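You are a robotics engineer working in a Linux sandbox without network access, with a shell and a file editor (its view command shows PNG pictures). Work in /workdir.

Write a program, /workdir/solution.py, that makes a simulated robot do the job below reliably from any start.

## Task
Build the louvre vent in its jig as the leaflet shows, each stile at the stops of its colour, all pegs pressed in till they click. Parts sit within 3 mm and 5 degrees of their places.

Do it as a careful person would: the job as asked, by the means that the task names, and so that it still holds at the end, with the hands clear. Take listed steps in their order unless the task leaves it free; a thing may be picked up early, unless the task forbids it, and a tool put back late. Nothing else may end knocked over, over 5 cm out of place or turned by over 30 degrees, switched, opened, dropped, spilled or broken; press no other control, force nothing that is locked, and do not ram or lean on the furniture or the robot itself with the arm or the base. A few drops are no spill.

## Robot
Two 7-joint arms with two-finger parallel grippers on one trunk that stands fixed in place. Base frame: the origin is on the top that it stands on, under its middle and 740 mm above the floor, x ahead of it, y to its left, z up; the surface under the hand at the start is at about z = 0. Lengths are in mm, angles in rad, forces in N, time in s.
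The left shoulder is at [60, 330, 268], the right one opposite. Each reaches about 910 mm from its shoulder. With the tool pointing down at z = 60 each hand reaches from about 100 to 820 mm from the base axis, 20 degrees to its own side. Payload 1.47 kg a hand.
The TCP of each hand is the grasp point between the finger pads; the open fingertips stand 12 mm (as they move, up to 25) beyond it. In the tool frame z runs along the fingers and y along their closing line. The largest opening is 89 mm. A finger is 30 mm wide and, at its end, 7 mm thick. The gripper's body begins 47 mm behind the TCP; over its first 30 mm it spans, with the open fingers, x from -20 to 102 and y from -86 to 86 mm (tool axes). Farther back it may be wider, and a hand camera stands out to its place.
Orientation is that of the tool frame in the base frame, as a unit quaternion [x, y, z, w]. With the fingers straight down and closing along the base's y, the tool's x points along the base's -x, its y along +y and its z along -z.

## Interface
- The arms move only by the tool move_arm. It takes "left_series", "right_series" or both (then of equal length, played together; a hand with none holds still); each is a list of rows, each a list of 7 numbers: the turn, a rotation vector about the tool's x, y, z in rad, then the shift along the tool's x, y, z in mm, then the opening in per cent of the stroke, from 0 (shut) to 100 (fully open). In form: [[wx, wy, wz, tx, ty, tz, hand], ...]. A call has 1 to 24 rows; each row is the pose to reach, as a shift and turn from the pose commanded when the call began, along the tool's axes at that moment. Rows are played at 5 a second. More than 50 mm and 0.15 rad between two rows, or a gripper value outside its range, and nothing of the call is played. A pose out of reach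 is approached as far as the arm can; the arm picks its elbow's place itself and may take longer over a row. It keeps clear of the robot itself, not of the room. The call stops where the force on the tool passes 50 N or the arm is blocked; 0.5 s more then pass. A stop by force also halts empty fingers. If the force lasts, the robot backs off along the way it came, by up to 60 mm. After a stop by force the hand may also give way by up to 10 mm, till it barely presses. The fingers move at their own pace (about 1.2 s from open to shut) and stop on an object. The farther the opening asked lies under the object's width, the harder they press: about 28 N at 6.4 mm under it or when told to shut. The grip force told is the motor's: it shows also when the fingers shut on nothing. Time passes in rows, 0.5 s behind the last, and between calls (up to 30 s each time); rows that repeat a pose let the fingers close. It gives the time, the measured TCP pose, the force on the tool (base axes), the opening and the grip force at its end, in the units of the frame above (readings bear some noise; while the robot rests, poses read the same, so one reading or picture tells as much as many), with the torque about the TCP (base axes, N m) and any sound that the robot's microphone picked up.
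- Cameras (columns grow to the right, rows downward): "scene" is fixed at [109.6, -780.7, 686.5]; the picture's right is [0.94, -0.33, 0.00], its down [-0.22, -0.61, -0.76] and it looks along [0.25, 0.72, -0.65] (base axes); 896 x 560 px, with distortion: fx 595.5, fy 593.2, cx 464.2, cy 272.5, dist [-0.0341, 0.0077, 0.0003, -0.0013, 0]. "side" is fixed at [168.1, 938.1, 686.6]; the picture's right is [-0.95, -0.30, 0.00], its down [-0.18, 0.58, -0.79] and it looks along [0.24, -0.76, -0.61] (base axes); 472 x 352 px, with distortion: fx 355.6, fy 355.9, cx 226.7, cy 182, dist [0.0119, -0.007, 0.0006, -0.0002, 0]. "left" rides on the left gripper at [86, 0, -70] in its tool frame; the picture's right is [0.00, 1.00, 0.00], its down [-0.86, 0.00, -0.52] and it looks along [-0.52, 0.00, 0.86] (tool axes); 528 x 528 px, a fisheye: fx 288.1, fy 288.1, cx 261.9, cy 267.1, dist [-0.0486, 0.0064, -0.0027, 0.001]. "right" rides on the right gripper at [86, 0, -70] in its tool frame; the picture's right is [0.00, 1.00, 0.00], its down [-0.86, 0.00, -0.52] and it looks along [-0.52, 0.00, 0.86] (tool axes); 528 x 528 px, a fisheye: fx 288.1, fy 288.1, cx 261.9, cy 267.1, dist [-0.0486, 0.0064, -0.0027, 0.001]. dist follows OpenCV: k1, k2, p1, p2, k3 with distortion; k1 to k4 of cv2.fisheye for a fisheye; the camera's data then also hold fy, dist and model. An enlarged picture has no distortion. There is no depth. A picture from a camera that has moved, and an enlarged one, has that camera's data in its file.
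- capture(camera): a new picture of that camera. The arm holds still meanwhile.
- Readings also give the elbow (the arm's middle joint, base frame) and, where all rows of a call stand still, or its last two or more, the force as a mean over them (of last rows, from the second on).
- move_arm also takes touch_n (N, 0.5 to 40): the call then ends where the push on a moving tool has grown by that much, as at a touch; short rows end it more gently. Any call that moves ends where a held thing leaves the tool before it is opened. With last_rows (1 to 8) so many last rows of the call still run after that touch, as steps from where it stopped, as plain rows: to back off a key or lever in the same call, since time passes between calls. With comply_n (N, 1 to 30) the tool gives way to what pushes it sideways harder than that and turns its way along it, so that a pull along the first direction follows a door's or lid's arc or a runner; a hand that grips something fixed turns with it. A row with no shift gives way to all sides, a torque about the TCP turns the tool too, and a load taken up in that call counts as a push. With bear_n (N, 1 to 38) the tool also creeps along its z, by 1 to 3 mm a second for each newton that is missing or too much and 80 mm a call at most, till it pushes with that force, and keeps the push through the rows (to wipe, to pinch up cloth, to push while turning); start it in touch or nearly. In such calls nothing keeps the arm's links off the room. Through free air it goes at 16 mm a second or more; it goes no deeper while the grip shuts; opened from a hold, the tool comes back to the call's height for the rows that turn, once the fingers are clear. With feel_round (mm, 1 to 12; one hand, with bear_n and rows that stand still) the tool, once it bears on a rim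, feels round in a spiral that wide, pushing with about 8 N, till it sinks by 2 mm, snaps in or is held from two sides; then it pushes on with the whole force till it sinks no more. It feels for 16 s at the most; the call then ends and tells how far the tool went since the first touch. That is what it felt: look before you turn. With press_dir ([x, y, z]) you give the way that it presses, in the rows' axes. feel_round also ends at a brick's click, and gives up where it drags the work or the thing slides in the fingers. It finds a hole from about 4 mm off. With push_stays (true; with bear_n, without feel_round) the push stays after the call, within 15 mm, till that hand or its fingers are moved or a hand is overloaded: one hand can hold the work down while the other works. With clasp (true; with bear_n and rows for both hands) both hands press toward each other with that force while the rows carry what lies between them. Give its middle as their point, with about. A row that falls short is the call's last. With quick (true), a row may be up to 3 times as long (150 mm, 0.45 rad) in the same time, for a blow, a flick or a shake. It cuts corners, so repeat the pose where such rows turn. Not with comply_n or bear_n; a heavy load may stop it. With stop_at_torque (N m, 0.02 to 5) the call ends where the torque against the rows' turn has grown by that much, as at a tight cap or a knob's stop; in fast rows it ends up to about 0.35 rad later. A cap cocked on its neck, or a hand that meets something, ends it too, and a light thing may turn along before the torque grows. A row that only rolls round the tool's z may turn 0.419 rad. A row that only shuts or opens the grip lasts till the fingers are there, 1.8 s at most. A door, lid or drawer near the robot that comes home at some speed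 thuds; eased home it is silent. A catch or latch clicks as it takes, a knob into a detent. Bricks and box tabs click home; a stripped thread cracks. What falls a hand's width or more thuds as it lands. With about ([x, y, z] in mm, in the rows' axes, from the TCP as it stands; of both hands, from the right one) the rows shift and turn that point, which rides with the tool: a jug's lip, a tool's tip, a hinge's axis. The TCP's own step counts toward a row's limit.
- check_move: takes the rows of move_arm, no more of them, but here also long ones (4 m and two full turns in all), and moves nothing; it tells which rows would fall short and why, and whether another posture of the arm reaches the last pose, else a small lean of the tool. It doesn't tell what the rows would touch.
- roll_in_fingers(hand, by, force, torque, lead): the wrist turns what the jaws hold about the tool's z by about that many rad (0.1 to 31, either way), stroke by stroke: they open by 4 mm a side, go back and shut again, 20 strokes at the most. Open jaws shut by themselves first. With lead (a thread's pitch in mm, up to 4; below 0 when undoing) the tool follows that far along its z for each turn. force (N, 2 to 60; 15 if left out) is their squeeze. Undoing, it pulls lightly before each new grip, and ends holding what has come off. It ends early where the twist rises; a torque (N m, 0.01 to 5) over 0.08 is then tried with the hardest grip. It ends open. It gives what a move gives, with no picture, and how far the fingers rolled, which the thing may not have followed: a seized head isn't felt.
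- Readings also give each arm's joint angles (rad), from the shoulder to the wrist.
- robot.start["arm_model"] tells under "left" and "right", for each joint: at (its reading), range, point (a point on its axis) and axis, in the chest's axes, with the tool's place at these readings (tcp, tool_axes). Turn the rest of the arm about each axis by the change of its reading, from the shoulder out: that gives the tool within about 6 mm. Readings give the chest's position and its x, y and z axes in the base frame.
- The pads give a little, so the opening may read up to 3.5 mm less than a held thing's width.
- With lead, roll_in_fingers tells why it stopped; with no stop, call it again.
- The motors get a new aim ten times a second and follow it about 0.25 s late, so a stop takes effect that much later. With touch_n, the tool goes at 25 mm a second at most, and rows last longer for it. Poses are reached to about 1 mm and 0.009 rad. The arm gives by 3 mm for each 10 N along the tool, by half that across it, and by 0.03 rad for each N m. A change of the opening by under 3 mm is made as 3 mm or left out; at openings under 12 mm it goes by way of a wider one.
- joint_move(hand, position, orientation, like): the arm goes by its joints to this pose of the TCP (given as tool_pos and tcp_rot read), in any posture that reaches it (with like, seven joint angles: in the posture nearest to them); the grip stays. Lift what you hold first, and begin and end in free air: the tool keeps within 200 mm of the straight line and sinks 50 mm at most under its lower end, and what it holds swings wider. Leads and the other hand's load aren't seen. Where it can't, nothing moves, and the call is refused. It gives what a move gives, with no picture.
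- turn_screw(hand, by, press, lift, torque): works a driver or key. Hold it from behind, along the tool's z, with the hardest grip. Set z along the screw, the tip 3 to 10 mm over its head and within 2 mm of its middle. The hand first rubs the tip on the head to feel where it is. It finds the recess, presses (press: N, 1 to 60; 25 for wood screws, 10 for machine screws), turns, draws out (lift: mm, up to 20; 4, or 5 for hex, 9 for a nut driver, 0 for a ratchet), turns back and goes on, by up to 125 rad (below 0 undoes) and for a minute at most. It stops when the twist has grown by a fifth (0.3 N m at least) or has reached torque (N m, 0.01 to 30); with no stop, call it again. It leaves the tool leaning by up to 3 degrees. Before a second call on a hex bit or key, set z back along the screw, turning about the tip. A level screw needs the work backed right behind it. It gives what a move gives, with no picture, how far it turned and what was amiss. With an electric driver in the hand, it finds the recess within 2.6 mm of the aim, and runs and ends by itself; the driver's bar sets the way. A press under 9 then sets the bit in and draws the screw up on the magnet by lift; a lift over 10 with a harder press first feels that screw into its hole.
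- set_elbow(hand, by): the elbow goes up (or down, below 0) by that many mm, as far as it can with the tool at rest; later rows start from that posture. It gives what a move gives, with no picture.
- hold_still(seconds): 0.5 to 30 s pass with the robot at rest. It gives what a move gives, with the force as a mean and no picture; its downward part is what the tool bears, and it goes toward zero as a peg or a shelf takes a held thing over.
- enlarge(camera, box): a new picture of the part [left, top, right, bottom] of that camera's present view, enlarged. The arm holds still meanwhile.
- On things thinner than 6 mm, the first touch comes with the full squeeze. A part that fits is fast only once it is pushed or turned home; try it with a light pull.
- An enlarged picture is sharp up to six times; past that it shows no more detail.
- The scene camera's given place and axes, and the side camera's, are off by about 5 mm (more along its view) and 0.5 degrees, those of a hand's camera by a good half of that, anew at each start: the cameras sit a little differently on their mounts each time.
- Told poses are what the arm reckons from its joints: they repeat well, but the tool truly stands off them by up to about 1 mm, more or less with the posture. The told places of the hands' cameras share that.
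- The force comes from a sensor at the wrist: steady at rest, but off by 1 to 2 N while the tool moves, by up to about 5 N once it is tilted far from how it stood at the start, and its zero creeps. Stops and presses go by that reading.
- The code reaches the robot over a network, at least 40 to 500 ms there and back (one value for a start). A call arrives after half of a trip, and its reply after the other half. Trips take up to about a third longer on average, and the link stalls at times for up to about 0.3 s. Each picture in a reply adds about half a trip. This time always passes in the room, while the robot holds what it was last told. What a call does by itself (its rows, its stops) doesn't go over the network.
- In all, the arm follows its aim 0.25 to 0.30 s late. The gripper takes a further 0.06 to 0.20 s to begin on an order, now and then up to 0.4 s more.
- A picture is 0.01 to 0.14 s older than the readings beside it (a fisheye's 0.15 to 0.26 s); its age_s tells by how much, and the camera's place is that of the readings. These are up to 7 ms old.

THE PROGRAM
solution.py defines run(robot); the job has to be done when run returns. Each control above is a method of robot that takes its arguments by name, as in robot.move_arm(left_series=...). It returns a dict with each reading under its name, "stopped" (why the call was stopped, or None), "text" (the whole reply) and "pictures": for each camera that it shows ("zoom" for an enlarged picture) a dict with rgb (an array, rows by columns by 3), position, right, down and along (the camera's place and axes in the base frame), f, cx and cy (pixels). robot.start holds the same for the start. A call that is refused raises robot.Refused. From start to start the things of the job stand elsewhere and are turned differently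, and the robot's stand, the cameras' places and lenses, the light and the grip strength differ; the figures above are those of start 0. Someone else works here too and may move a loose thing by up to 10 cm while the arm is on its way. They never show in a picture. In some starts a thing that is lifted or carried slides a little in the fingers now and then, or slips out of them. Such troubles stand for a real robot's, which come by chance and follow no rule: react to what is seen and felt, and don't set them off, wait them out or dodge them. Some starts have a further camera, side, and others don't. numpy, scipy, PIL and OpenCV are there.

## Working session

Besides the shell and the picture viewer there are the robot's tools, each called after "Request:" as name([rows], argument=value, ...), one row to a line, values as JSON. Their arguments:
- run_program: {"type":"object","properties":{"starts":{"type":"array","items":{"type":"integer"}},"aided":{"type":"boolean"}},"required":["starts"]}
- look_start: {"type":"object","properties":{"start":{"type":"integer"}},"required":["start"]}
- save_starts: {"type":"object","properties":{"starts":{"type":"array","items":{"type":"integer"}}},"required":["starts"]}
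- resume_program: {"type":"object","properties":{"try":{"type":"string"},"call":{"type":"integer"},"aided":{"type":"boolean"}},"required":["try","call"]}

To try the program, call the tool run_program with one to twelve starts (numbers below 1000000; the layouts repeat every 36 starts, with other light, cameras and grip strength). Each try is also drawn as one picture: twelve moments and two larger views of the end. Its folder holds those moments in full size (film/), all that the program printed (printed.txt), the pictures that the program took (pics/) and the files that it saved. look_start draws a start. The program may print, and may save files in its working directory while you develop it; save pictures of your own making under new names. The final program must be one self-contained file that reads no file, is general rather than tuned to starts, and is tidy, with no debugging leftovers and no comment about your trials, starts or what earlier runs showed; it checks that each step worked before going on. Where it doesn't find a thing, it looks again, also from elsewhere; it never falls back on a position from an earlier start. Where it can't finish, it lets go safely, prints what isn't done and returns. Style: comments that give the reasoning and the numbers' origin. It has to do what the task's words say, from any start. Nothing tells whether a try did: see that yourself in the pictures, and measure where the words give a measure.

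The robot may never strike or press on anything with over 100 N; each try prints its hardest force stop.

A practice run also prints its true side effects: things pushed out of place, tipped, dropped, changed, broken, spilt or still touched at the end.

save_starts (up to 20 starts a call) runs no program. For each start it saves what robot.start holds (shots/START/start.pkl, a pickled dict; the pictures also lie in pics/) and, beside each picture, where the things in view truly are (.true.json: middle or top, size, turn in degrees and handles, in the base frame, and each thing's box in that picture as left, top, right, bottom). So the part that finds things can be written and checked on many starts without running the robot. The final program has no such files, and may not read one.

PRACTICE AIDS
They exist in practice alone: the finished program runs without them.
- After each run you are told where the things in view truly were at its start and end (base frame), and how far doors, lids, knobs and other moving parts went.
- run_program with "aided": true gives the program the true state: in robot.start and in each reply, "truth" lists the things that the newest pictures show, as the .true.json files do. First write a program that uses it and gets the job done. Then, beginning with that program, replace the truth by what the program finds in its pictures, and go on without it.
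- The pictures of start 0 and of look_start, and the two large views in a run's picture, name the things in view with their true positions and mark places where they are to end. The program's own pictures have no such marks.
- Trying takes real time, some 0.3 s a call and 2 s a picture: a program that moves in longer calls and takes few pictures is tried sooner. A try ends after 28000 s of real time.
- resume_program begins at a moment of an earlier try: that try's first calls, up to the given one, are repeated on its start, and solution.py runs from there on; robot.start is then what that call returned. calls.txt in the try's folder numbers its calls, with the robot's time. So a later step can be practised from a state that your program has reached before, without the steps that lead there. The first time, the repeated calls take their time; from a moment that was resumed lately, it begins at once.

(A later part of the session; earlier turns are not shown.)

```bash
cd /workdir; cat src/a_head.py src/b0_shape.py
```

```text
"""Builds the louvre vent in its jig."""
import contextlib
import functools
import itertools
from collections import Counter, namedtuple

import cv2
import numpy as np
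from scipy import ndimage, optimize
from scipy.spatial.transform import Rotation

# ---------------------------------------------------------------------------------------------
# Poses: 4 x 4 matrices in mm, in the base frame unless said otherwise
# ---------------------------------------------------------------------------------------------

EX, EY, EZ = np.eye(3)


def pose(position=(0, 0, 0), rotation=np.eye(3)):
    matrix = np.eye(4)
    matrix[:3, :3] = rotation
    matrix[:3, 3] = position
    return matrix


def shift(x=0.0, y=0.0, z=0.0):
    return pose((x, y, z))


def turn(axis, angle=1.0):
    return pose(rotation=cv2.Rodrigues(np.asarray(axis, float) * angle)[0])


def flat(x, y, z, yaw):
    return shift(x, y, z) @ turn(EZ, yaw)


def inv(matrix):
    return np.linalg.inv(matrix)


def apply(matrix, points):
    return np.asarray(points, float) @ matrix[:3, :3].T + matrix[:3, 3]


def rotvec(matrix):
    return Rotation.from_matrix(matrix[:3, :3]).as_rotvec()


def from_six(six):
    """The pose of a rotation vector and a shift, in the order of a row of move_arm."""
    return shift(*six[3:]) @ turn(six[:3])


def to_six(matrix):
    return np.r_[rotvec(matrix), matrix[:3, 3]]


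def yaw_of(matrix):
    return np.arctan2(matrix[1, 0], matrix[0, 0])


def wrap(angle):
    return (angle + np.pi) % (2 * np.pi) - np.pi


def unit(vector):
    return vector / np.maximum(np.linalg.norm(vector, axis=-1, keepdims=True), 1e-9)


def apart(a, b):
    return np.linalg.norm(a[:3, 3] - b[:3, 3])


def angle_apart(a, b):
    return np.linalg.norm(rotvec(inv(a) @ b))


DOWN = turn(EY, np.pi)          # the tool with its fingers down and its camera toward -x
HALF_TURN = turn(EZ, np.pi)


class Trouble(Exception):
    """A step did not work."""


class Stuck(Exception):
    """There is nothing left to try."""


class Gone(Trouble):
    """A thing was moved, or it fell. That is no fault of the arm or the grip that was chosen."""


# ---------------------------------------------------------------------------------------------
# The shapes of the kit and of the hand. Sizes were measured in enlarged pictures of them.
# ---------------------------------------------------------------------------------------------

def box(x0, x1, y0, y1, z0, z1):
    """A box as its middle's pose and its half sizes."""
    low, high = np.array([x0, y0, z0], float), np.array([x1, y1, z1], float)
    return pose((low + high) / 2), np.abs(high - low) / 2


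def lattice(one_box, pitch):
    middle, half = one_box
    axes = [np.linspace(-size, size, int(np.ceil(2 * size / pitch)) + 1) for size in half]
    return apply(middle, np.stack(np.meshgrid(*axes), -1).reshape(-1, 3))


def distances(points, boxes):
    """How far each point is from the nearest of the boxes; below 0 inside one."""
    nearest = np.full(len(points), np.inf)
    for middle, half in boxes:
        out = np.abs(apply(inv(middle), points)) - half
        nearest = np.minimum(nearest, np.linalg.norm(np.maximum(out, 0), axis=1) + np.minimum(out.max(1), 0))
    return nearest


class Shape:
    """A rigid thing: points along its edges, patches of known colour and the boxes it fills."""

    axis = EX       # its long direction

    def __init__(self, name, symmetric=False):
        self.name = name
        self.symmetric = symmetric      # the same after half a turn about its z
        self.points, self.tangents = np.zeros((0, 3)), np.zeros((0, 3))
        self.patches, self.boxes = [], []

    def add(self, points, tangents):
        self.points = np.vstack([self.points, points])
        self.tangents = np.vstack([self.tangents, np.broadcast_to(tangents, points.shape)])

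    def line(self, start, end, pitch=3.0):
        start, end = np.array(start, float), np.array(end, float)
        count = max(2, round(np.linalg.norm(end - start) / pitch))
        self.add(start + np.outer((np.arange(count) + 0.5) / count, end - start), unit(end - start))

    def rectangle(self, x0, x1, y0, y1, z, pitch=3.0):
        corners = [(x0, y0, z), (x1, y0, z), (x1, y1, z), (x0, y1, z)]
        for start, end in zip(corners, corners[1:] + corners[:1]):
            self.line(start, end, pitch)

    def ring(self, x, y, z, radius, count=20):
        angles = np.arange(count) * 2 * np.pi / count
        out = np.c_[np.cos(angles), np.sin(angles), 0 * angles]
        self.add((x, y, z) + radius * out, np.cross(EZ, out))

    def hole(self, x, y, z, radius):
        self.ring(x, y, z, radius)
        self.patch("dark", x - 1, x + 1, y - 1, y + 1, z)

    def cuboid(self, x0, x1, y0, y1, z0, z1):
        self.rectangle(x0, x1, y0, y1, z0)
        self.rectangle(x0, x1, y0, y1, z1)
        for x, y in itertools.product((x0, x1), (y0, y1)):
            self.line((x, y, z0), (x, y, z1))
        self.solid(x0, x1, y0, y1, z0, z1)

    def patch(self, colour, x0, x1, y0, y1, z):
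        self.patches.append((colour, lattice(box(x0, x1, y0, y1, z, z), 14)))

    def flanks(self, colour, x, y, z0, z1):
        """Patches on both long sides. They show when the thing has fallen over."""
        self.patches += [(colour, lattice(box(-x, x, side, side, z0, z1), 14)) for side in (-y, y)]

    def solid(self, x0, x1, y0, y1, z0, z1):
        self.boxes.append(box(x0, x1, y0, y1, z0, z1))

    def solids(self, place, grow=0.0):
        return [(place @ middle, half + grow) for middle, half in self.boxes]

    def body(self, pitch):
        return np.vstack([lattice(one, pitch) for one in self.boxes])

    def lowest(self, place):
        return apply(place, self.body(1e4))[:, 2].min()

    def skin(self):
        """Points all over its surface, to measure distances from."""
        points = self.body(4.0 if self.radius < 170 else 10.0)
        return points[distances(points, self.boxes) > -0.01]

    def radius(self):
        return np.linalg.norm(self.body(1e4), axis=1).max()

    def middle(self):
        corners = self.body(1e4)
        return (corners.min(0) + corners.max(0)) / 2

    def edges(self, eye):
        """The edge points, with their tangents, that an eye sees (all in the shape's frame)."""
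        # The boxes are shrunk a little, or each would hide its own edges.
        shown = ~hidden(self.points, eye, self.solids(np.eye(4), -0.25))
        return self.points[shown], self.tangents[shown]


class Peg(Shape):
    """A round thing along z, from (z, radius) pairs. Its outline depends on where the eye is."""

    axis = EZ

    def __init__(self, name, profile, rims, colour):
        super().__init__(name, symmetric=True)
        self.profile = np.array(profile, float)
        self.length, self.width = self.profile[-1, 0], 2 * self.profile[:, 1].max()
        self.rims = rims
        for (z0, r0), (z1, r1) in zip(profile, profile[1:]):
            if z1 > z0:
                radius = 0.85 * max(r0, r1)     # a square post that the round one nearly covers
                self.solid(-radius, radius, -radius, radius, z0, z1)
                heights = np.arange(z0 + 2, z1 - 1, 3.0)
                if len(heights) > 2:
                    self.patches.append((colour, np.outer(heights, EZ)))

    def lowest(self, place):
        return place[2, 3] + (self.profile @ (place[2, 2], -np.hypot(*place[2, :2]))).min()

    def edges(self, eye):
        outline = Shape(self.name)
        bearing, distance = np.arctan2(eye[1], eye[0]), max(np.hypot(eye[0], eye[1]), 1e-6)
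        for (z0, r0), (z1, r1) in zip(self.profile, self.profile[1:]):
            if z1 > z0:
                # Sight lines graze a cone where its radius, carried on to the eye's level, is
                # the eye's distance from the axis times the cosine of the angle round it.
                cosine = (r0 + (r1 - r0) * (eye[2] - z0) / (z1 - z0)) / distance
                for side in (-1, 1) if abs(cosine) < 1 else ():
                    angle = bearing + side * np.arccos(cosine)
                    out = np.array([np.cos(angle), np.sin(angle), 0])
                    outline.line(r0 * out + z0 * EZ, r1 * out + z1 * EZ, 1.0)
        for z, radius in self.profile[self.rims]:
            outline.ring(0, 0, z, radius, round(5 * radius))
        rays = outline.points[:, None] + unit(eye - outline.points)[:, None] * np.arange(0.5, 50)[:, None]
        radii = np.interp(rays[..., 2], *self.profile.T, left=0, right=0)
        shown = ~(np.hypot(rays[..., 0], rays[..., 1]) < radii - 0.2).any(1)
        return outline.points[shown], outline.tangents[shown]


# The jig's frame is the frame of the whole job: its origin is on the bench under the middle of
# the plate, x points from the red stops to the blue ones, z up.
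PLATE = 12.0                    # the plate's thickness
FRAME_TOP = PLATE + 40          # the top of stiles and rails in the jig
STILE_X, RAIL_Y = 91.0, 117.0   # middles of the stiles and the rails; the corner holes are there
BUTTON_Y = 54.0                 # the button pegs' holes, along a stile
GROOVE_PITCH, GROOVE_MOUTH = 36.0, 19.0     # a groove's mouth lies that far beyond its pitch mark
GROOVE_WIDTH, GROOVE_LENGTH = 8.9, 49.5     # the grooves slant by 45 degrees
BLOCK_TOP, BLOCK_FLOOR = 20.0, 8.0          # the peg block's top and the floor of its holes
LEAFLET_FOOT = 190.0                        # how far the leaflet's foot plate reaches back
BLOCK_HOLES = (-51.0, -17.0, 17.0, 51.0)    # along it; wide ones at y = 18, narrow ones at -18


def make_jig():
    jig = Shape("jig")
    jig.rectangle(-125, 125, -152, 152, PLATE)
    jig.solid(-125, 125, -152, 152, 0, PLATE)
    for a in (-1, 1):
        jig.ring(116 * a, 0, PLATE, 3.75)
        jig.ring(0, 142 * a, PLATE, 3.75)
        for b in (-1, 1):
            jig.patch("blue" if a > 0 else "red", 113 * a, 118 * a, 68 * b, 112 * b, PLATE + 10)
            for x0, x1, y0, y1, height in ((107.5, 123.5, 60, 120, 10), (50, 110, 132.5, 150.2, 10),
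                                           (55, 74.5, 65 - 5 * b, 79 - 5 * b, 6)):
                for inset, z in ((0, 0), (0, height - 2.5), (2.5, height)):     # chamfered stops
                    corners = (a * (x0 + inset), a * (x1 - inset), b * (y0 + inset), b * (y1 - inset))
                    jig.rectangle(*corners, PLATE + z, 4.0)
                    if z:
                        jig.solid(*corners, PLATE, PLATE + z)
    return jig


def make_stile(colour, grooved):
    """x along it, the way the grooves rise; grooved is the sign of y on the grooves' side."""
    stile = Shape(colour + " stile")
    stile.rectangle(-101.5, 101.5, -16, 16, 40)
    stile.rectangle(-132, 132, -16, 16, 0)
    stile.solid(-101.5, 101.5, -16, 16, 0, 40)
    stile.solid(-132, 132, -16, 16, 0, 20)
    stile.rectangle(-30, 30, -2 * grooved, -12 * grooved, 40)
    stile.patch(colour, -25, 25, -6 * grooved, -8 * grooved, 40)
    stile.flanks("brown", 110, 16, 4, 14)
    for a in (-1, 1):
        stile.rectangle(101.5 * a, 132 * a, -16, 16, 20)
        stile.hole(BUTTON_Y * a, 0, 40, 3.55)
        stile.hole(RAIL_Y * a, 0, 20, 5.15)
        stile.patch("brown", 66 * a, 96 * a, -10 * grooved, 2 * grooved, 40)
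        for b in (-16, 16):
            stile.line((132 * a, b, 0), (132 * a, b, 20))
            stile.line((101.5 * a, b, 20), (101.5 * a, b, 40))
    down, across = unit(np.array([[-1.0, 0, -1], [1, 0, -1]]))
    for k in range(-2, 3):
        mouth = np.array([k * GROOVE_PITCH + GROOVE_MOUTH, 16 * grooved, 40])
        lips = [mouth + a * GROOVE_WIDTH / 2 ** 0.5 * EX for a in (-1, 1)]
        ends = [mouth + GROOVE_LENGTH * down + a * GROOVE_WIDTH / 2 * across for a in (-1, 1)]
        floor = -8 * grooved * EY
        stile.line(lips[0] + floor, lips[1] + floor, 2)
        for lip, end in zip(lips, ends):
            stile.line(lip, lip + floor, 2)
            stile.line(lip, end, 4)
    return stile


def make_rail():
    rail = Shape("rail", symmetric=True)
    rail.cuboid(-107, 107, -15, 15, 20, 40)
    rail.cuboid(-74.6, 74.6, -15, 15, 0, 20)
    # The two halves are of one piece: no edge runs between them.
    real = (rail.points[:, 2] != 20) | (np.abs(rail.points[:, 0]) > 74.5)
    rail.points, rail.tangents = rail.points[real], rail.tangents[real]
    rail.flanks("brown", 68, 15, 6, 26)
    for a in (-1, 1):
        rail.hole(STILE_X * a, 0, 40, 5.15)
        rail.patch("brown", 5 * a, 78 * a, -8, 8, 40)
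    return rail


def make_bead():
    bead = Shape("cover bead", symmetric=True)
    bead.cuboid(-100, 100, -16, 16, 0, 12)
    bead.patch("brown", -40, 40, -9, 9, 12)
    for a in (-1, 1):
        bead.hole(BUTTON_Y * a, 0, 12, 3.8)
        bead.patch("brown", 66 * a, 94 * a, -9, 9, 12)
    return bead


class Slat(Shape):
    """x along it, y through it, z across its width, from its middle. Its edges are rounded."""

    HALF, ROUNDING = np.array([82.0, 4, 22]), 1.0

    def __init__(self):
        super().__init__("slat", symmetric=True)
        self.cuboid(-82, 82, -4, 4, -22, 22)
        for x in (-82, 82):     # seen edge-on, only its ends tell where it is along and across
            self.line((x, -2.5, 22), (x, 2.5, 22), 0.25)
        for x in (-52, 0, 52):
            self.patch("pale", x - 24, x + 24, 0, 0, 22)
        self.flanks("pale", 74, 4, -15, 9)

    def edges(self, eye):
        # A rounded edge shows where the sight line grazes it, or at its middle between two
        # faces that are both in sight.
        points, tangents = super().edges(eye)
        out = np.sign(points) * (np.abs(points) > self.HALF - 1e-6)
        facing = out * (eye - points)
        grazing = np.abs(facing).sum(1, keepdims=True) - np.abs(facing)
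        normals = unit(out * np.where((facing < 0).any(1, keepdims=True), grazing, 1))
        return points + self.ROUNDING * (normals - out), tangents


def make_block():
    block = Shape("peg block")
    block.cuboid(-69, 69, -36, 36, 0, BLOCK_TOP)
    block.patch("tan", -60, 60, -30, -8, BLOCK_TOP)
    for x in BLOCK_HOLES:
        block.ring(x, -18, BLOCK_TOP, 4.1)
        block.ring(x, 18, BLOCK_TOP, 5.7)
    return block


def make_leaflet():
    """From the middle of its lower edge, x toward its back: an A3 board that leans by 30 degrees."""
    leaflet, lean = Shape("leaflet"), turn(EY, np.pi / 6)
    leaflet.line((0, -210, 0), (0, 210, 0), 6.0)
    for y in (-210, 210):
        leaflet.line((0, y, 0), apply(lean, (0, y, 297)), 4.0)
        leaflet.patch("bench", -8, 8, y * 1.06, y * 1.12, 0)
        leaflet.patch("white", 8, 14, y * 0.8, y * 0.94, 0)
    leaflet.patch("white", 5, 5, -180, 180, 0)
    leaflet.patch("bench", -8, -8, -180, 180, 0)
    middle, half = box(0, 8, -210, 210, 0, 297)
    leaflet.boxes.append((lean @ middle, half))
    leaflet.solid(0, LEAFLET_FOOT, -210, 210, 0, 4)
    leaflet.solid(100, LEAFLET_FOOT, -140, 140, 0, 160)     # its prop
    return leaflet


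JIG, RAIL, BEAD, SLAT, BLOCK = make_jig(), make_rail(), make_bead(), Slat(), make_block()
LEAFLET = make_leaflet()
RACK = Shape("rack")                        # x along the slats that stand in it
RACK.solid(-45, 45, -78, 78, 0, 22)
POST = Shape("post")                        # an arm's foot, or the camera's pole between them
POST.solid(-62, 62, -45, 45, 0, 340)
POST.solid(-45, 45, -62, 62, 0, 340)
RED_STILE, BLUE_STILE = make_stile("red", 1), make_stile("blue", -1)
CORNER_PEG = Peg("corner peg", [(0, 3.5), (4, 5), (53, 5), (54, 4.2)], [0, 3], "pale")
BUTTON_PEG = Peg("button peg", [(0, 2.25), (4.3, 3.3), (26, 3.3), (26, 8), (35.6, 8), (38.4, 5.1)],
                 [0, 3, 4, 5], "black")

PEG_DEPTH = {CORNER_PEG: 36.0, BUTTON_PEG: 26.0}       # how deep a peg is in once it has clicked

CAMERA_AT = np.array([86.0, 0, -70])        # a hand camera in the tool's frame
FISHEYE_RIM = 1.02                          # beyond this radius, in focal lengths, all is black
FULL_GAP = 88.8


def fingertip(gap):
    """How far the fingertips stand beyond the TCP: they swing on 55 mm links, from 12 when open."""
    return np.sqrt(55 ** 2 - (35.5 - (FULL_GAP - gap) / 2) ** 2) - 30


def hand_boxes(gap):
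    """The hand in the tool's frame: fingers (the first four boxes), links, body, camera, wrist."""
    tip, half = fingertip(gap), gap / 2
    boxes = [box(-15, 15, a * half, a * (half + 7), tip - 38, tip) for a in (-1, 1)]
    boxes += [box(-10, 10, a * half, a * (half + 14), tip - 50, tip - 11) for a in (-1, 1)]
    boxes += [box(-20, 20, a * half, a * (half + 26), -47, tip - 38) for a in (-1, 1)]
    reach = max(half + 42, 58)
    return boxes + [box(-22, 22, -reach, reach, -77, -46), box(-42, 42, -62, 62, -160, -68),
                    box(38, 104, -23, 23, -122, -45), box(-72, -39, -30, 30, -150, -78),
                    box(-55, 55, -55, 55, -300, -160)]


def finger_corners(gap):
    return np.vstack([lattice(one, 1e4) for one in hand_boxes(gap)[:2]])
```

```bash
cd /workdir; cat src/c_vision.py src/d_find.py
```

```text
# ---------------------------------------------------------------------------------------------
# Measuring: a shape's edges are drawn into a picture and pulled onto the edges seen there
# ---------------------------------------------------------------------------------------------

class View:
    """A picture from a hand camera, with the camera's pose put right by its calibration."""

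    def __init__(self, picture, world, mount, blockers, tint):
        self.rgb = np.asarray(picture["rgb"], np.float32)
        # Edges are sought in a log-like scale, so that they count alike in light and in shade.
        self.log = np.log(self.rgb + 25)
        axes = np.array([picture["right"], picture["down"], picture["along"]], float).T
        left, _, right = np.linalg.svd(axes)
        self.told = pose(picture["position"], left @ right)
        self.frame = world @ self.told @ mount
        self.focal = np.array([picture["f"], picture.get("fy") or picture["f"]], float)
        self.centre = np.array([picture["cx"], picture["cy"]], float)
        self.fisheye = picture["dist"] if picture.get("model") == "fisheye" else None
        self.blockers, self.tint = list(blockers), tint

    @property
    def eye(self):
        return self.frame[:3, 3]

    def bend(self, angle):
        return angle * np.polyval([*self.fisheye[::-1], 1], angle ** 2)

    def project(self, local):
        """Pixels of points given in the camera's own frame."""
        if self.fisheye is None:
            plane = local[..., :2] / np.maximum(local[..., 2:], 1e-3)
        else:
            off = np.maximum(np.hypot(local[..., 0], local[..., 1]), 1e-9)
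            angle = np.minimum(np.arctan2(off, local[..., 2]), 1.5)
            plane = local[..., :2] * (self.bend(angle) / off)[..., None]
        return plane * self.focal + self.centre

    def pixels(self, points):
        return self.project(apply(inv(self.frame), points))

    def inside(self, pixels, margin=3):
        height, width = self.rgb.shape[:2]
        within = ((pixels >= margin) & (pixels < (width - margin, height - margin))).all(-1)
        if self.fisheye is not None:
            within &= np.linalg.norm((pixels - self.centre) / self.focal, axis=-1) < FISHEYE_RIM
        return within

    def sees(self, points):
        """Which points lie in the picture and are not behind the robot's own hand."""
        return self.inside(self.pixels(points)) & ~hidden(points, self.eye, self.blockers)

    def brightness(self, points):
        return self.sample(self.rgb, self.pixels(points)).mean(-1)

    def sample(self, image, pixels):
        grid = pixels.reshape(len(pixels), -1, 2).astype(np.float32)
        values = cv2.remap(image, grid, None, cv2.INTER_LINEAR, borderMode=cv2.BORDER_REPLICATE)
        return values.reshape(*pixels.shape[:-1], -1)


def hidden(points, eye, boxes):
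    """Which points have one of the boxes (pose, half sizes) between them and the eye."""
    behind = np.zeros(points.shape[:-1], bool)
    for box, half in boxes:
        start, end = apply(inv(box), points), apply(inv(box), eye)
        way = end - start
        way[np.abs(way) < 1e-9] = 1e-9
        low, high = (-half - start) / way, (half - start) / way
        enter, leave = np.minimum(low, high).max(-1), np.maximum(low, high).min(-1)
        behind |= (enter < leave) & (leave > 0) & (enter < 1)
    return behind


def edge_candidates(view, pixels, tangents, reach):
    """For each pixel, the three strongest edges across its tangent: offsets and strengths."""
    normals = tangents[:, ::-1] * (1, -1)
    across = np.arange(-np.ceil(reach) - 3, np.ceil(reach) + 3.1, 0.5)
    grid = (pixels[:, None, None] + across[None, :, None, None] * normals[:, None, None]
            + np.arange(-2, 2.1)[None, None, :, None] * tangents[:, None, None])
    profile = view.sample(view.log, grid).mean(2)
    slope = np.linalg.norm(ndimage.gaussian_filter1d(profile, 1.6, axis=1, order=1), axis=2) * 2
    before, here, after = slope[:, 4:-6], slope[:, 5:-5], slope[:, 6:-4]
    peaks = np.where((here >= before) & (here > after), here, 0)
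    offsets = across[5:-5] + 0.25 * (before - after) / np.minimum(before - 2 * here + after, -1e-9)
    best = np.argsort(-peaks, axis=1)[:, :3]
    peaks = np.take_along_axis(peaks, best, 1)
    offsets = np.where(peaks > 0, np.take_along_axis(offsets, best, 1), 0)
    # Wood grain and noise stay under 0.02 a pixel; true edges mostly reach 0.06 and more.
    return normals, offsets, peaks ** 2 / (peaks ** 2 + 0.04 ** 2)


def drawn_edges(view, shape, place, others):
    """The shape's edge points that the view shows: the points, their pixels and tangents."""
    points, tangents = shape.edges(apply(inv(place), view.eye))
    world = apply(place, points)
    pixels = view.pixels(world)
    along = view.pixels(apply(place, points + 0.1 * tangents)) - pixels
    scale = view.focal[0] / np.linalg.norm(world - view.eye, axis=1)
    keep = (view.sees(world) & ~hidden(world, view.eye, others)
            & (np.linalg.norm(along, axis=1) > 0.03 * scale))
    return points[keep], pixels[keep], unit(along[keep]), scale[keep], np.abs(tangents[keep] @ shape.axis) > 0.9


def fit(views, shape, guess, spread, reach=3.0, others=()):
    """Pose of a shape, and the share of its visible edges that were found (0 to 1).

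    spread is how far the pose may be off the guess (three turns and three shifts in the shape's
    axes), reach how far from the drawn edges to look (mm). The pull narrows round by round, so
    that a strong edge nearby draws the shape in at first, but does not bias the result.
    """
    spread = np.maximum(np.asarray(spread, float), 1e-6)
    steps = np.array([1e-4] * 3 + [1e-2] * 3)
    six = np.zeros(6)
    for narrow in (1.0, 0.5, 0.2, 0.0):
        found, lengthwise = [], []
        for view in views:
            points, pixels, tangents, scale, along = drawn_edges(view, shape, guess @ from_six(six), others)
            if len(points):
                lengthwise.append(along)
                width = np.maximum(0.6 * reach * narrow * scale, 0.9)
                normals, offsets, strengths = edge_candidates(view, pixels, tangents, 2.5 * width.max())
                levels = (pixels * normals).sum(1)[:, None] + offsets
                found.append((view, points, normals, levels, strengths, width[:, None]))
        if sum(len(entry[1]) for entry in found) < 12:
            return guess, 0.0
        for _ in range(5):
            matrix, vector, marks = np.diag(spread ** -2.0), -six / spread ** 2, []
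            places = [guess @ from_six(six + step) for step in (0 * six, *np.diag(steps))]
            for view, points, normals, levels, strengths, width in found:
                back = inv(view.frame)
                drawn = np.array([(view.project(apply(back @ place, points)) * normals).sum(1)
                                  for place in places])
                slopes = (drawn[1:] - drawn[0]).T / steps
                misses = levels - drawn[0][:, None]
                pulls = strengths * np.exp(-0.5 * (misses / width) ** 2)
                miss = np.take_along_axis(misses, pulls.argmax(1)[:, None], 1)[:, 0]
                weight = pulls.max(1) / width[:, 0] ** 2
                matrix += slopes.T @ (slopes * weight[:, None])
                vector += slopes.T @ (miss * weight)
                marks.append(pulls.max(1))
            six = six + np.linalg.solve(matrix, vector)
    # A bar that has slid along itself still has its long edges, so its cross edges count as much.
    marks, lengthwise = np.concatenate(marks), np.concatenate(lengthwise)
    groups = [group for group in (marks[lengthwise], marks[~lengthwise]) if len(group) > 5]
    return guess @ from_six(six), np.mean([group.mean() for group in groups])


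def best_fit(views, shape, guesses, spread, reach, others=(), enough=0.8):
    """The best fit from several guesses. The earlier ones are likelier, so a later one has to be
    clearly better, and is not even tried once a fit is good enough."""
    best = None
    for guess in guesses:
        result = fit(views, shape, guess, spread, reach, others)
        if best is None or result[1] > best[1] + 0.03:
            best = result
        if best[1] > enough:
            break
    return best

# ---------------------------------------------------------------------------------------------
# Finding: a picture is laid flat at the height of a part's top, and searched for that top
# ---------------------------------------------------------------------------------------------

def bench_tint(rgb):
    """The bench's colour in a picture from above it: that of the darker third of the middle."""
    pixels = np.asarray(rgb, float)[40:280, 100:430].reshape(-1, 3)
    return np.median(pixels[pixels.sum(1) <= np.percentile(pixels.sum(1), 35)], axis=0)


def ramp(values, zero, one):
    return np.clip((values - zero) / (one - zero), 0, 1)


class Plan:
    """What a view shows of the level z around a point, as a map of edges and colours."""

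    BEARINGS = 12

    def __init__(self, view, centre, radius, z, grain):
        self.z, self.grain, self.eye = z, grain, view.eye - (*centre[:2], 0)
        ticks = np.arange(-radius, radius, grain)
        self.corner = np.array(centre[:2], float) - radius
        x, y = np.meshgrid(ticks + centre[0], ticks + centre[1], indexing="ij")
        points = np.stack([x, y, 0 * x + z], -1)
        self.seen = view.sees(points)
        fine = view.focal[0] * grain / max(view.eye[2] - z, 50)      # picture pixels to a cell
        self.rgb = view.sample(cv2.GaussianBlur(view.rgb, (0, 0), max(0.4 * fine, 0.3)), view.pixels(points))
        self.colours = self.colour_maps(view.tint)

    def colour_maps(self, tint):
        """How well each cell has each colour. Ratios to the bench's take out the camera's cast."""
        red, green, blue = np.moveaxis(np.log((cv2.GaussianBlur(self.rgb, (0, 0), 0.8) + 2) / tint), -1, 0)
        warm, yellow, light = red - green, green - blue, (red + green + blue) / 3

        def disc(size):
            return cv2.getStructuringElement(cv2.MORPH_ELLIPSE, (int(size / self.grain) | 1,) * 2)

        floor = np.percentile(light[self.seen], 20) if self.seen.any() else 0
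        # The bench's own brightness near each cell: a mean over the cells that are about as dark.
        bench = (self.seen & (np.abs(light - floor) < 0.35)).astype(np.float32)
        total, weight = (cv2.GaussianBlur(values, (0, 0), 20 / self.grain) for values in (light * bench, bench))
        shade = (total + 0.01 * floor) / (weight + 0.01) - light
        maps = {
            "red": ramp(warm, 0.4, 0.6),
            "blue": ramp(yellow, -0.25, -0.45),
            "brown": ramp(warm, 0.09, 0.17) * ramp(warm, 0.6, 0.45) * ramp(yellow, 0.0, 0.08),
            "tan": ramp(warm, 0.13, 0.07) * ramp(yellow, -0.02, 0.05) * ramp(light - floor, 0.2, 0.45),
            "pale": ramp(warm, 0.3, 0.22) * ramp(yellow, 0.04, 0.13) * ramp(light - floor, 0.4, 0.7),
            "white": ramp(yellow, 0.06, 0.0) * ramp(yellow, -0.4, -0.3) * ramp(light - floor, 0.3, 0.6),
            "bench": ramp(light - floor, 0.45, 0.3),
            "dark": ramp(cv2.morphologyEx(light, cv2.MORPH_BLACKHAT, disc(16)), 0.1, 0.3),
            # A black peg has a highlight along its middle, so its flanks and shadow count for it.
            "black": cv2.dilate(ramp(shade, 0.03, 0.2) * ramp(warm, 0.2, 0.1) * ramp(yellow, -0.45, -0.3), disc(12)),
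        }
        return {name: (values * self.seen).astype(np.float32) for name, values in maps.items()}

    def edge_maps(self):
        """For each bearing of an edge's normal, how strong such an edge is in or next to a cell."""
        log = cv2.GaussianBlur(np.log(self.rgb + 25), (0, 0), 0.8)
        dx, dy = np.gradient(log, axis=(0, 1))
        xx, xy, yy = (dx * dx).sum(-1), (dx * dy).sum(-1), (dy * dy).sum(-1)
        inner = ndimage.binary_erosion(self.seen, iterations=3)
        maps = []
        for angle in np.arange(self.BEARINGS) * np.pi / self.BEARINGS:
            power = np.maximum((xx - yy) * np.cos(2 * angle) + 2 * xy * np.sin(2 * angle), 0)
            strength = (power / (power + 0.06 ** 2) * inner).astype(np.float32)
            maps.append(cv2.GaussianBlur(cv2.dilate(strength, np.ones((2, 2))), (0, 0), 0.8))
        return maps

    def cells(self, points):
        return np.round((points[..., :2] - self.corner) / self.grain).astype(int)

    def outline(self, shape, place):
        """The shape's edges near this level, as the eye would see them in the middle of the plan:
        where they fall on the level, and the bearings of their normals."""
        points, tangents = shape.edges(apply(inv(place), self.eye))
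        ends = apply(place, np.array([points, points + tangents]))
        ends = ends[:, (np.abs(ends[0, :, 2] - self.z) < 9.5) & (np.abs(ends[1, :, 2] - ends[0, :, 2]) < 0.8)]
        rays = ends[:, ::max(1, ends.shape[1] // 70)] - self.eye
        points, ahead = self.eye + rays * (self.z - self.eye[2]) / rays[..., 2:]
        normals = np.arctan2(*(ahead - points).T[1::-1]) + np.pi / 2
        return points, np.round(normals / np.pi * self.BEARINGS).astype(int) % self.BEARINGS

    def patches(self, shape, place):
        """The shape's patches that lie near this level."""
        patches = [(colour, apply(place, spots)) for colour, spots in shape.patches]
        return [(colour, spots) for colour, spots in patches if abs(spots[:, 2].mean() - self.z) < 12]

    def search(self, shape, rest, yaw_step):
        """Places of a shape that lies as in the pose rest but for x, y and yaw, the likeliest first."""
        patches = [(colour, spots[::1 + len(spots) // 8]) for colour, spots in self.patches(shape, rest)]
        size, pad = len(self.seen), int((shape.radius + 40) / self.grain)
        edges = [np.pad(values, pad) for values in self.edge_maps()]
        colours = {colour: np.pad(self.colours[colour], pad) for colour, _ in patches}

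        def mean_over(maps, spots):
            total = np.zeros((size, size), np.float32)
            for values, (i, j) in zip(maps, np.round(spots[:, :2] / self.grain).astype(int) + pad):
                total += values[i:i + size, j:j + size]
            return total / max(len(spots), 1)

        best, best_yaw = np.zeros((size, size), np.float32), np.zeros((size, size))
        upright = shape.symmetric and abs(rest[2, 2]) > 0.9
        for yaw in np.arange(0, np.pi if upright else 2 * np.pi, yaw_step):
            spin = turn(EZ, yaw)
            points, bearings = self.outline(shape, spin @ rest)
            score = mean_over([edges[k] for k in bearings], points)
            score *= 0.1 + sum(mean_over(itertools.repeat(colours[colour]), apply(spin, spots))
                               for colour, spots in patches) / max(len(patches), 1)
            best_yaw[score > best] = yaw
            best = np.maximum(best, score)
        body = shape.body(2.0)
        while best.max() > 0.12:
            i, j = np.unravel_index(best.argmax(), best.shape)
            place = flat(*(self.corner + self.grain * np.array([i, j])), 0, best_yaw[i, j]) @ rest
            yield place
            for a, b in np.unique(np.vstack([self.cells(apply(place, body)), (i, j)]), axis=0):
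                best[max(a - 2, 0):max(a + 3, 0), max(b - 2, 0):max(b + 3, 0)] = 0

    def looks_like(self, shape, place, over=min):
        """How well the patches that are in sight have their colours: the worst of them, 0 to 1."""
        patches, marks = self.patches(shape, place), []
        for colour, spots in patches:
            i, j = np.clip(self.cells(spots), 0, len(self.seen) - 1).T
            if self.seen[i, j].mean() > 0.5:
                marks.append(self.colours[colour][i, j][self.seen[i, j]].mean())
        return over(marks) if len(marks) > 0.45 * len(patches) else 0.0
```

```bash
cd /workdir; cat src/e_arm.py
```

```text
# ---------------------------------------------------------------------------------------------
# One arm. It takes and gives poses in the jig's frame, once it has been told where that is.
# ---------------------------------------------------------------------------------------------

class Arm:
    WRIST = 220.0       # the wrist lies about this far behind the TCP
    GIVE = np.array([0.15, 0.15, 0.3])      # mm for each newton, along the tool's axes

    def __init__(self, robot, side):
        self.robot, self.side = robot, side
        self.origin, self.mount = np.eye(4), np.eye(4)
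        self.clicks = 0
        self.read(robot.start)
        self.aim, self.trust, self.opening = self.told, 1, self.gap
        chest = pose(robot.start["chest position"], np.array(robot.start["chest axes"]).T)
        model = robot.start["arm_model"][side]
        self.told_shoulder = apply(chest, model["point"][1])
        self.sense = float(np.sign(model["axis"][0][2]))        # one arm is the other's mirror image
        picture = robot.start["pictures"][side]
        self.tint = bench_tint(picture["rgb"])
        self.first_view = self.view_of(picture)
        self.camera = inv(self.told) @ self.first_view.told
        self.load = self.grip = None        # the thing in the fingers, and the tool's pose in it
        self.width = 0.0                    # what the opening read when it was gripped
        self.taken_from = None

    def read(self, reply):
        def reading(name):
            return np.array(reply[f"{self.side}_{name}"], float)

        self.told = pose(reading("tool_pos"), Rotation.from_quat(reading("tcp_rot")).as_matrix())
        self.force, self.gap, self.elbow = reading("force"), float(reading("finger_gap")), reading("elbow")
        self.joints = reading("joint angles")
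        self.stopped, self.fell_short = reply["stopped"], "out of reach" in reply["text"]
        self.clicks += any(sound in str(reply.get("heard")) for sound in ("snap", "click"))

    @property
    def tool(self):
        return inv(self.origin) @ self.told

    @property
    def aimed(self):
        return inv(self.origin) @ self.aim

    @property
    def shoulder(self):
        return apply(inv(self.origin), self.told_shoulder)

    def posture(self, tool):
        """The tool's lean, its yaw, the last joint's twist, and the wrist as seen from the shoulder.

        The last joint ends where the camera points back at the shoulder, so the yaw is counted
        on from the opposite side: a way between two such yaws never passes that end.
        """
        fingers = tool[:3, 2]
        lean = unit(np.cross(-EZ, fingers)) * np.arccos(np.clip(-fingers[2], -1, 1))
        wrist = tool[:3, 3] - self.WRIST * fingers - self.shoulder
        outward = np.arctan2(wrist[1], wrist[0]) - np.pi
        twist = wrap(yaw_of(turn(-lean) @ tool @ DOWN) - outward)
        return lean, outward + twist, twist, wrist

    def strain(self, tool):
        """How awkward a pose is: 0 in the middle of the arm's ranges, infinite well outside."""
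        _, _, twist, wrist = self.posture(tool)
        out, far = np.hypot(*wrist[:2]), np.linalg.norm(wrist)
        # check_move finds an upright tool in reach from about 190 to 710 mm off the shoulder.
        if out < 172 or far > 745 or abs(twist) > 2.9:
            return np.inf
        return (max(0, 250 - out) / 30 + max(0, 210 - out) / 10 + max(0, far - 520) / 50
                + max(0, abs(twist) - 2) * 3 + abs(twist) / 10)

    def between(self, poses, stride, swing):
        """Poses from the first to the last, by way of the others, at most stride mm and swing rad apart."""
        path = []
        for start, end in zip(poses, poses[1:]):
            (lean0, yaw0), (lean1, yaw1) = self.posture(start)[:2], self.posture(end)[:2]
            angle = np.hypot(np.linalg.norm(lean1 - lean0) * 1.3, yaw1 - yaw0)
            count = int(np.ceil(max(apart(start, end) / stride, angle / swing, 1)))
            for part in np.arange(1, count + 1) / count:
                path.append(pose(start[:3, 3] + part * (end[:3, 3] - start[:3, 3]))
                            @ turn(lean0 + part * (lean1 - lean0))
                            @ turn(EZ, yaw0 + part * (yaw1 - yaw0)) @ DOWN)
        return path

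    def rows(self, path):
        rows, last = [], np.zeros(3)
        for tool in path:
            spin, way = np.split(to_six(inv(self.aimed) @ tool), 2)
            # Past half a turn a rotation vector flips, and the arm would read that as turning back.
            last = min(spin, spin - 2 * np.pi * unit(spin), key=lambda vector: np.linalg.norm(vector - last))
            rows.append([*last.tolist(), *way.tolist(), min(100.0, self.opening / FULL_GAP * 100)])
        return {self.side + "_series": rows}

    def detour(self, start, end):
        """Half way between two poses, but 380 mm from the shoulder: clear of the arm's own foot."""
        steps = self.between([start, end], 20, 0.1)
        hub = steps[len(steps) // 2]
        out = hub[:2, 3] - self.shoulder[:2]
        return shift(*(380 * unit(out) - out)) @ hub

    def can_follow(self, poses):
        path = self.between([self.aimed, *poses], 2000, 1.2)
        try:
            return "fall short" not in self.robot.check_move(**self.rows(path))["text"]
        except self.robot.Refused:
            return False

    def reaches(self, poses):
        """Whether the arm gets to the first pose, straight or round about, and on through the others."""
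        return self.can_follow(poses) or self.can_follow([self.detour(self.aimed, poses[0]), *poses])

    def move(self, *poses, opening=None, stride=40.0, **how):
        """Go through the poses. False if a touch, a force or the end of its reach stopped the arm."""
        self.opening = self.opening if opening is None else float(opening)
        path = self.between([self.aimed, *poses], stride, 0.12)
        for first in range(0, len(path), 24):
            part = path[first:first + 24]
            self.read(self.robot.move_arm(**self.rows(part), **how))
            # Rows count from the last aim, which is not told. It is known as long as moves run
            # to their end; after a stop it is guessed from the pose and the force. Each pose
            # reached in free air then refines it: their mean evens out the joints' coarse steps.
            self.aim = self.origin @ part[-1]
            if self.stopped or "bear_n" in how:
                self.aim, self.trust = self.told @ shift(*(-self.GIVE * (self.force @ self.told[:3, :3]))), 0
            elif self.fell_short or (apart(self.aim, self.told) > 4 and np.linalg.norm(self.force) < 6):
                self.fell_short |= apart(self.aim, self.told) > 8
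                self.aim, self.trust = self.told, 0
            elif np.linalg.norm(self.force) < 3 and not how:
                self.trust = min(self.trust + 1, 6)
                self.aim = self.aim @ from_six(to_six(inv(self.aim) @ self.told) / self.trust)
            if self.load and self.gap < self.width - 3:
                raise Gone(f"the {self.load.shape.name} slipped out of the fingers")
            if self.stopped or self.fell_short:
                return False
        return True

    def set_gap(self, opening):
        self.move(self.aimed, opening=opening)

    def raise_elbow(self):
        """Turns of the tool drag the elbow aside and down, until joints come to their ends."""
        wrist = apply(self.told, (0, 0, -self.WRIST)) - self.told_shoulder
        elbow = self.elbow - self.told_shoulder
        if abs(unit(np.cross(EZ, wrist)) @ unit(elbow - unit(wrist) * (unit(wrist) @ elbow))) > 0.35:
            self.read(self.robot.set_elbow(hand=self.side, by=250))

    def sweep(self, *poses, opening=None):
        """A long move. A swinging arm leaves its elbow behind, where it may meet the room, so
        the elbow is raised each time the wrist has gone about half a radian round the shoulder."""
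        path, part = self.between([self.aimed, *poses], 40, 0.12), []
        for tool in path:
            part.append(tool)
            start, end = self.posture(self.aimed)[3][:2], self.posture(tool)[3][:2]
            if tool is path[-1] or np.linalg.norm(end - start) > 0.45 * np.linalg.norm(start):
                if not self.move(*part, opening=opening):
                    return
                self.raise_elbow()
                part = []

    @property
    def wound(self):
        """The upper arm has rolled over. The joints then work near their ends."""
        return abs(self.joints[2]) > 2

    def unwind(self):
        """Bring the joints to the middle of their ranges, with the tool where it is, high up."""
        _, _, twist, wrist = self.posture(self.tool)
        like = [self.sense * float(np.arctan2(wrist[1], wrist[0])), 0, 0, 2.0, 0, 1.5, self.sense * float(twist)]
        self.read(self.robot.joint_move(hand=self.side, position=self.told[:3, 3].tolist(), like=like,
                                        orientation=Rotation.from_matrix(self.told[:3, :3]).as_quat().tolist()))
        self.aim, self.trust = self.told, 0

    def view_of(self, picture):
        fingers = [(self.tool @ middle, half + 1.0) for middle, half in hand_boxes(self.gap)[:8]]
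        return View(picture, inv(self.origin), self.mount, fingers, self.tint)

    def look(self, points=None):
        """A new picture; an enlarged one of the points, if some are given."""
        if points is None:
            return self.view_of(self.robot.capture(camera=self.side)["pictures"][self.side])
        pixels = self.first_view.project(apply(inv(self.tool @ self.camera), points))
        width = self.first_view.rgb.shape[1]
        half = np.clip(np.ptp(pixels, axis=0).max() / 2 + 15, width / 12, width / 3)
        middle = np.clip((pixels.min(0) + pixels.max(0)) / 2, half + 1, width - half - 1)
        frame = np.round(np.r_[middle - half, middle + half]).astype(int).tolist()
        return self.view_of(self.robot.enlarge(camera=self.side, box=frame)["pictures"]["zoom"])
```

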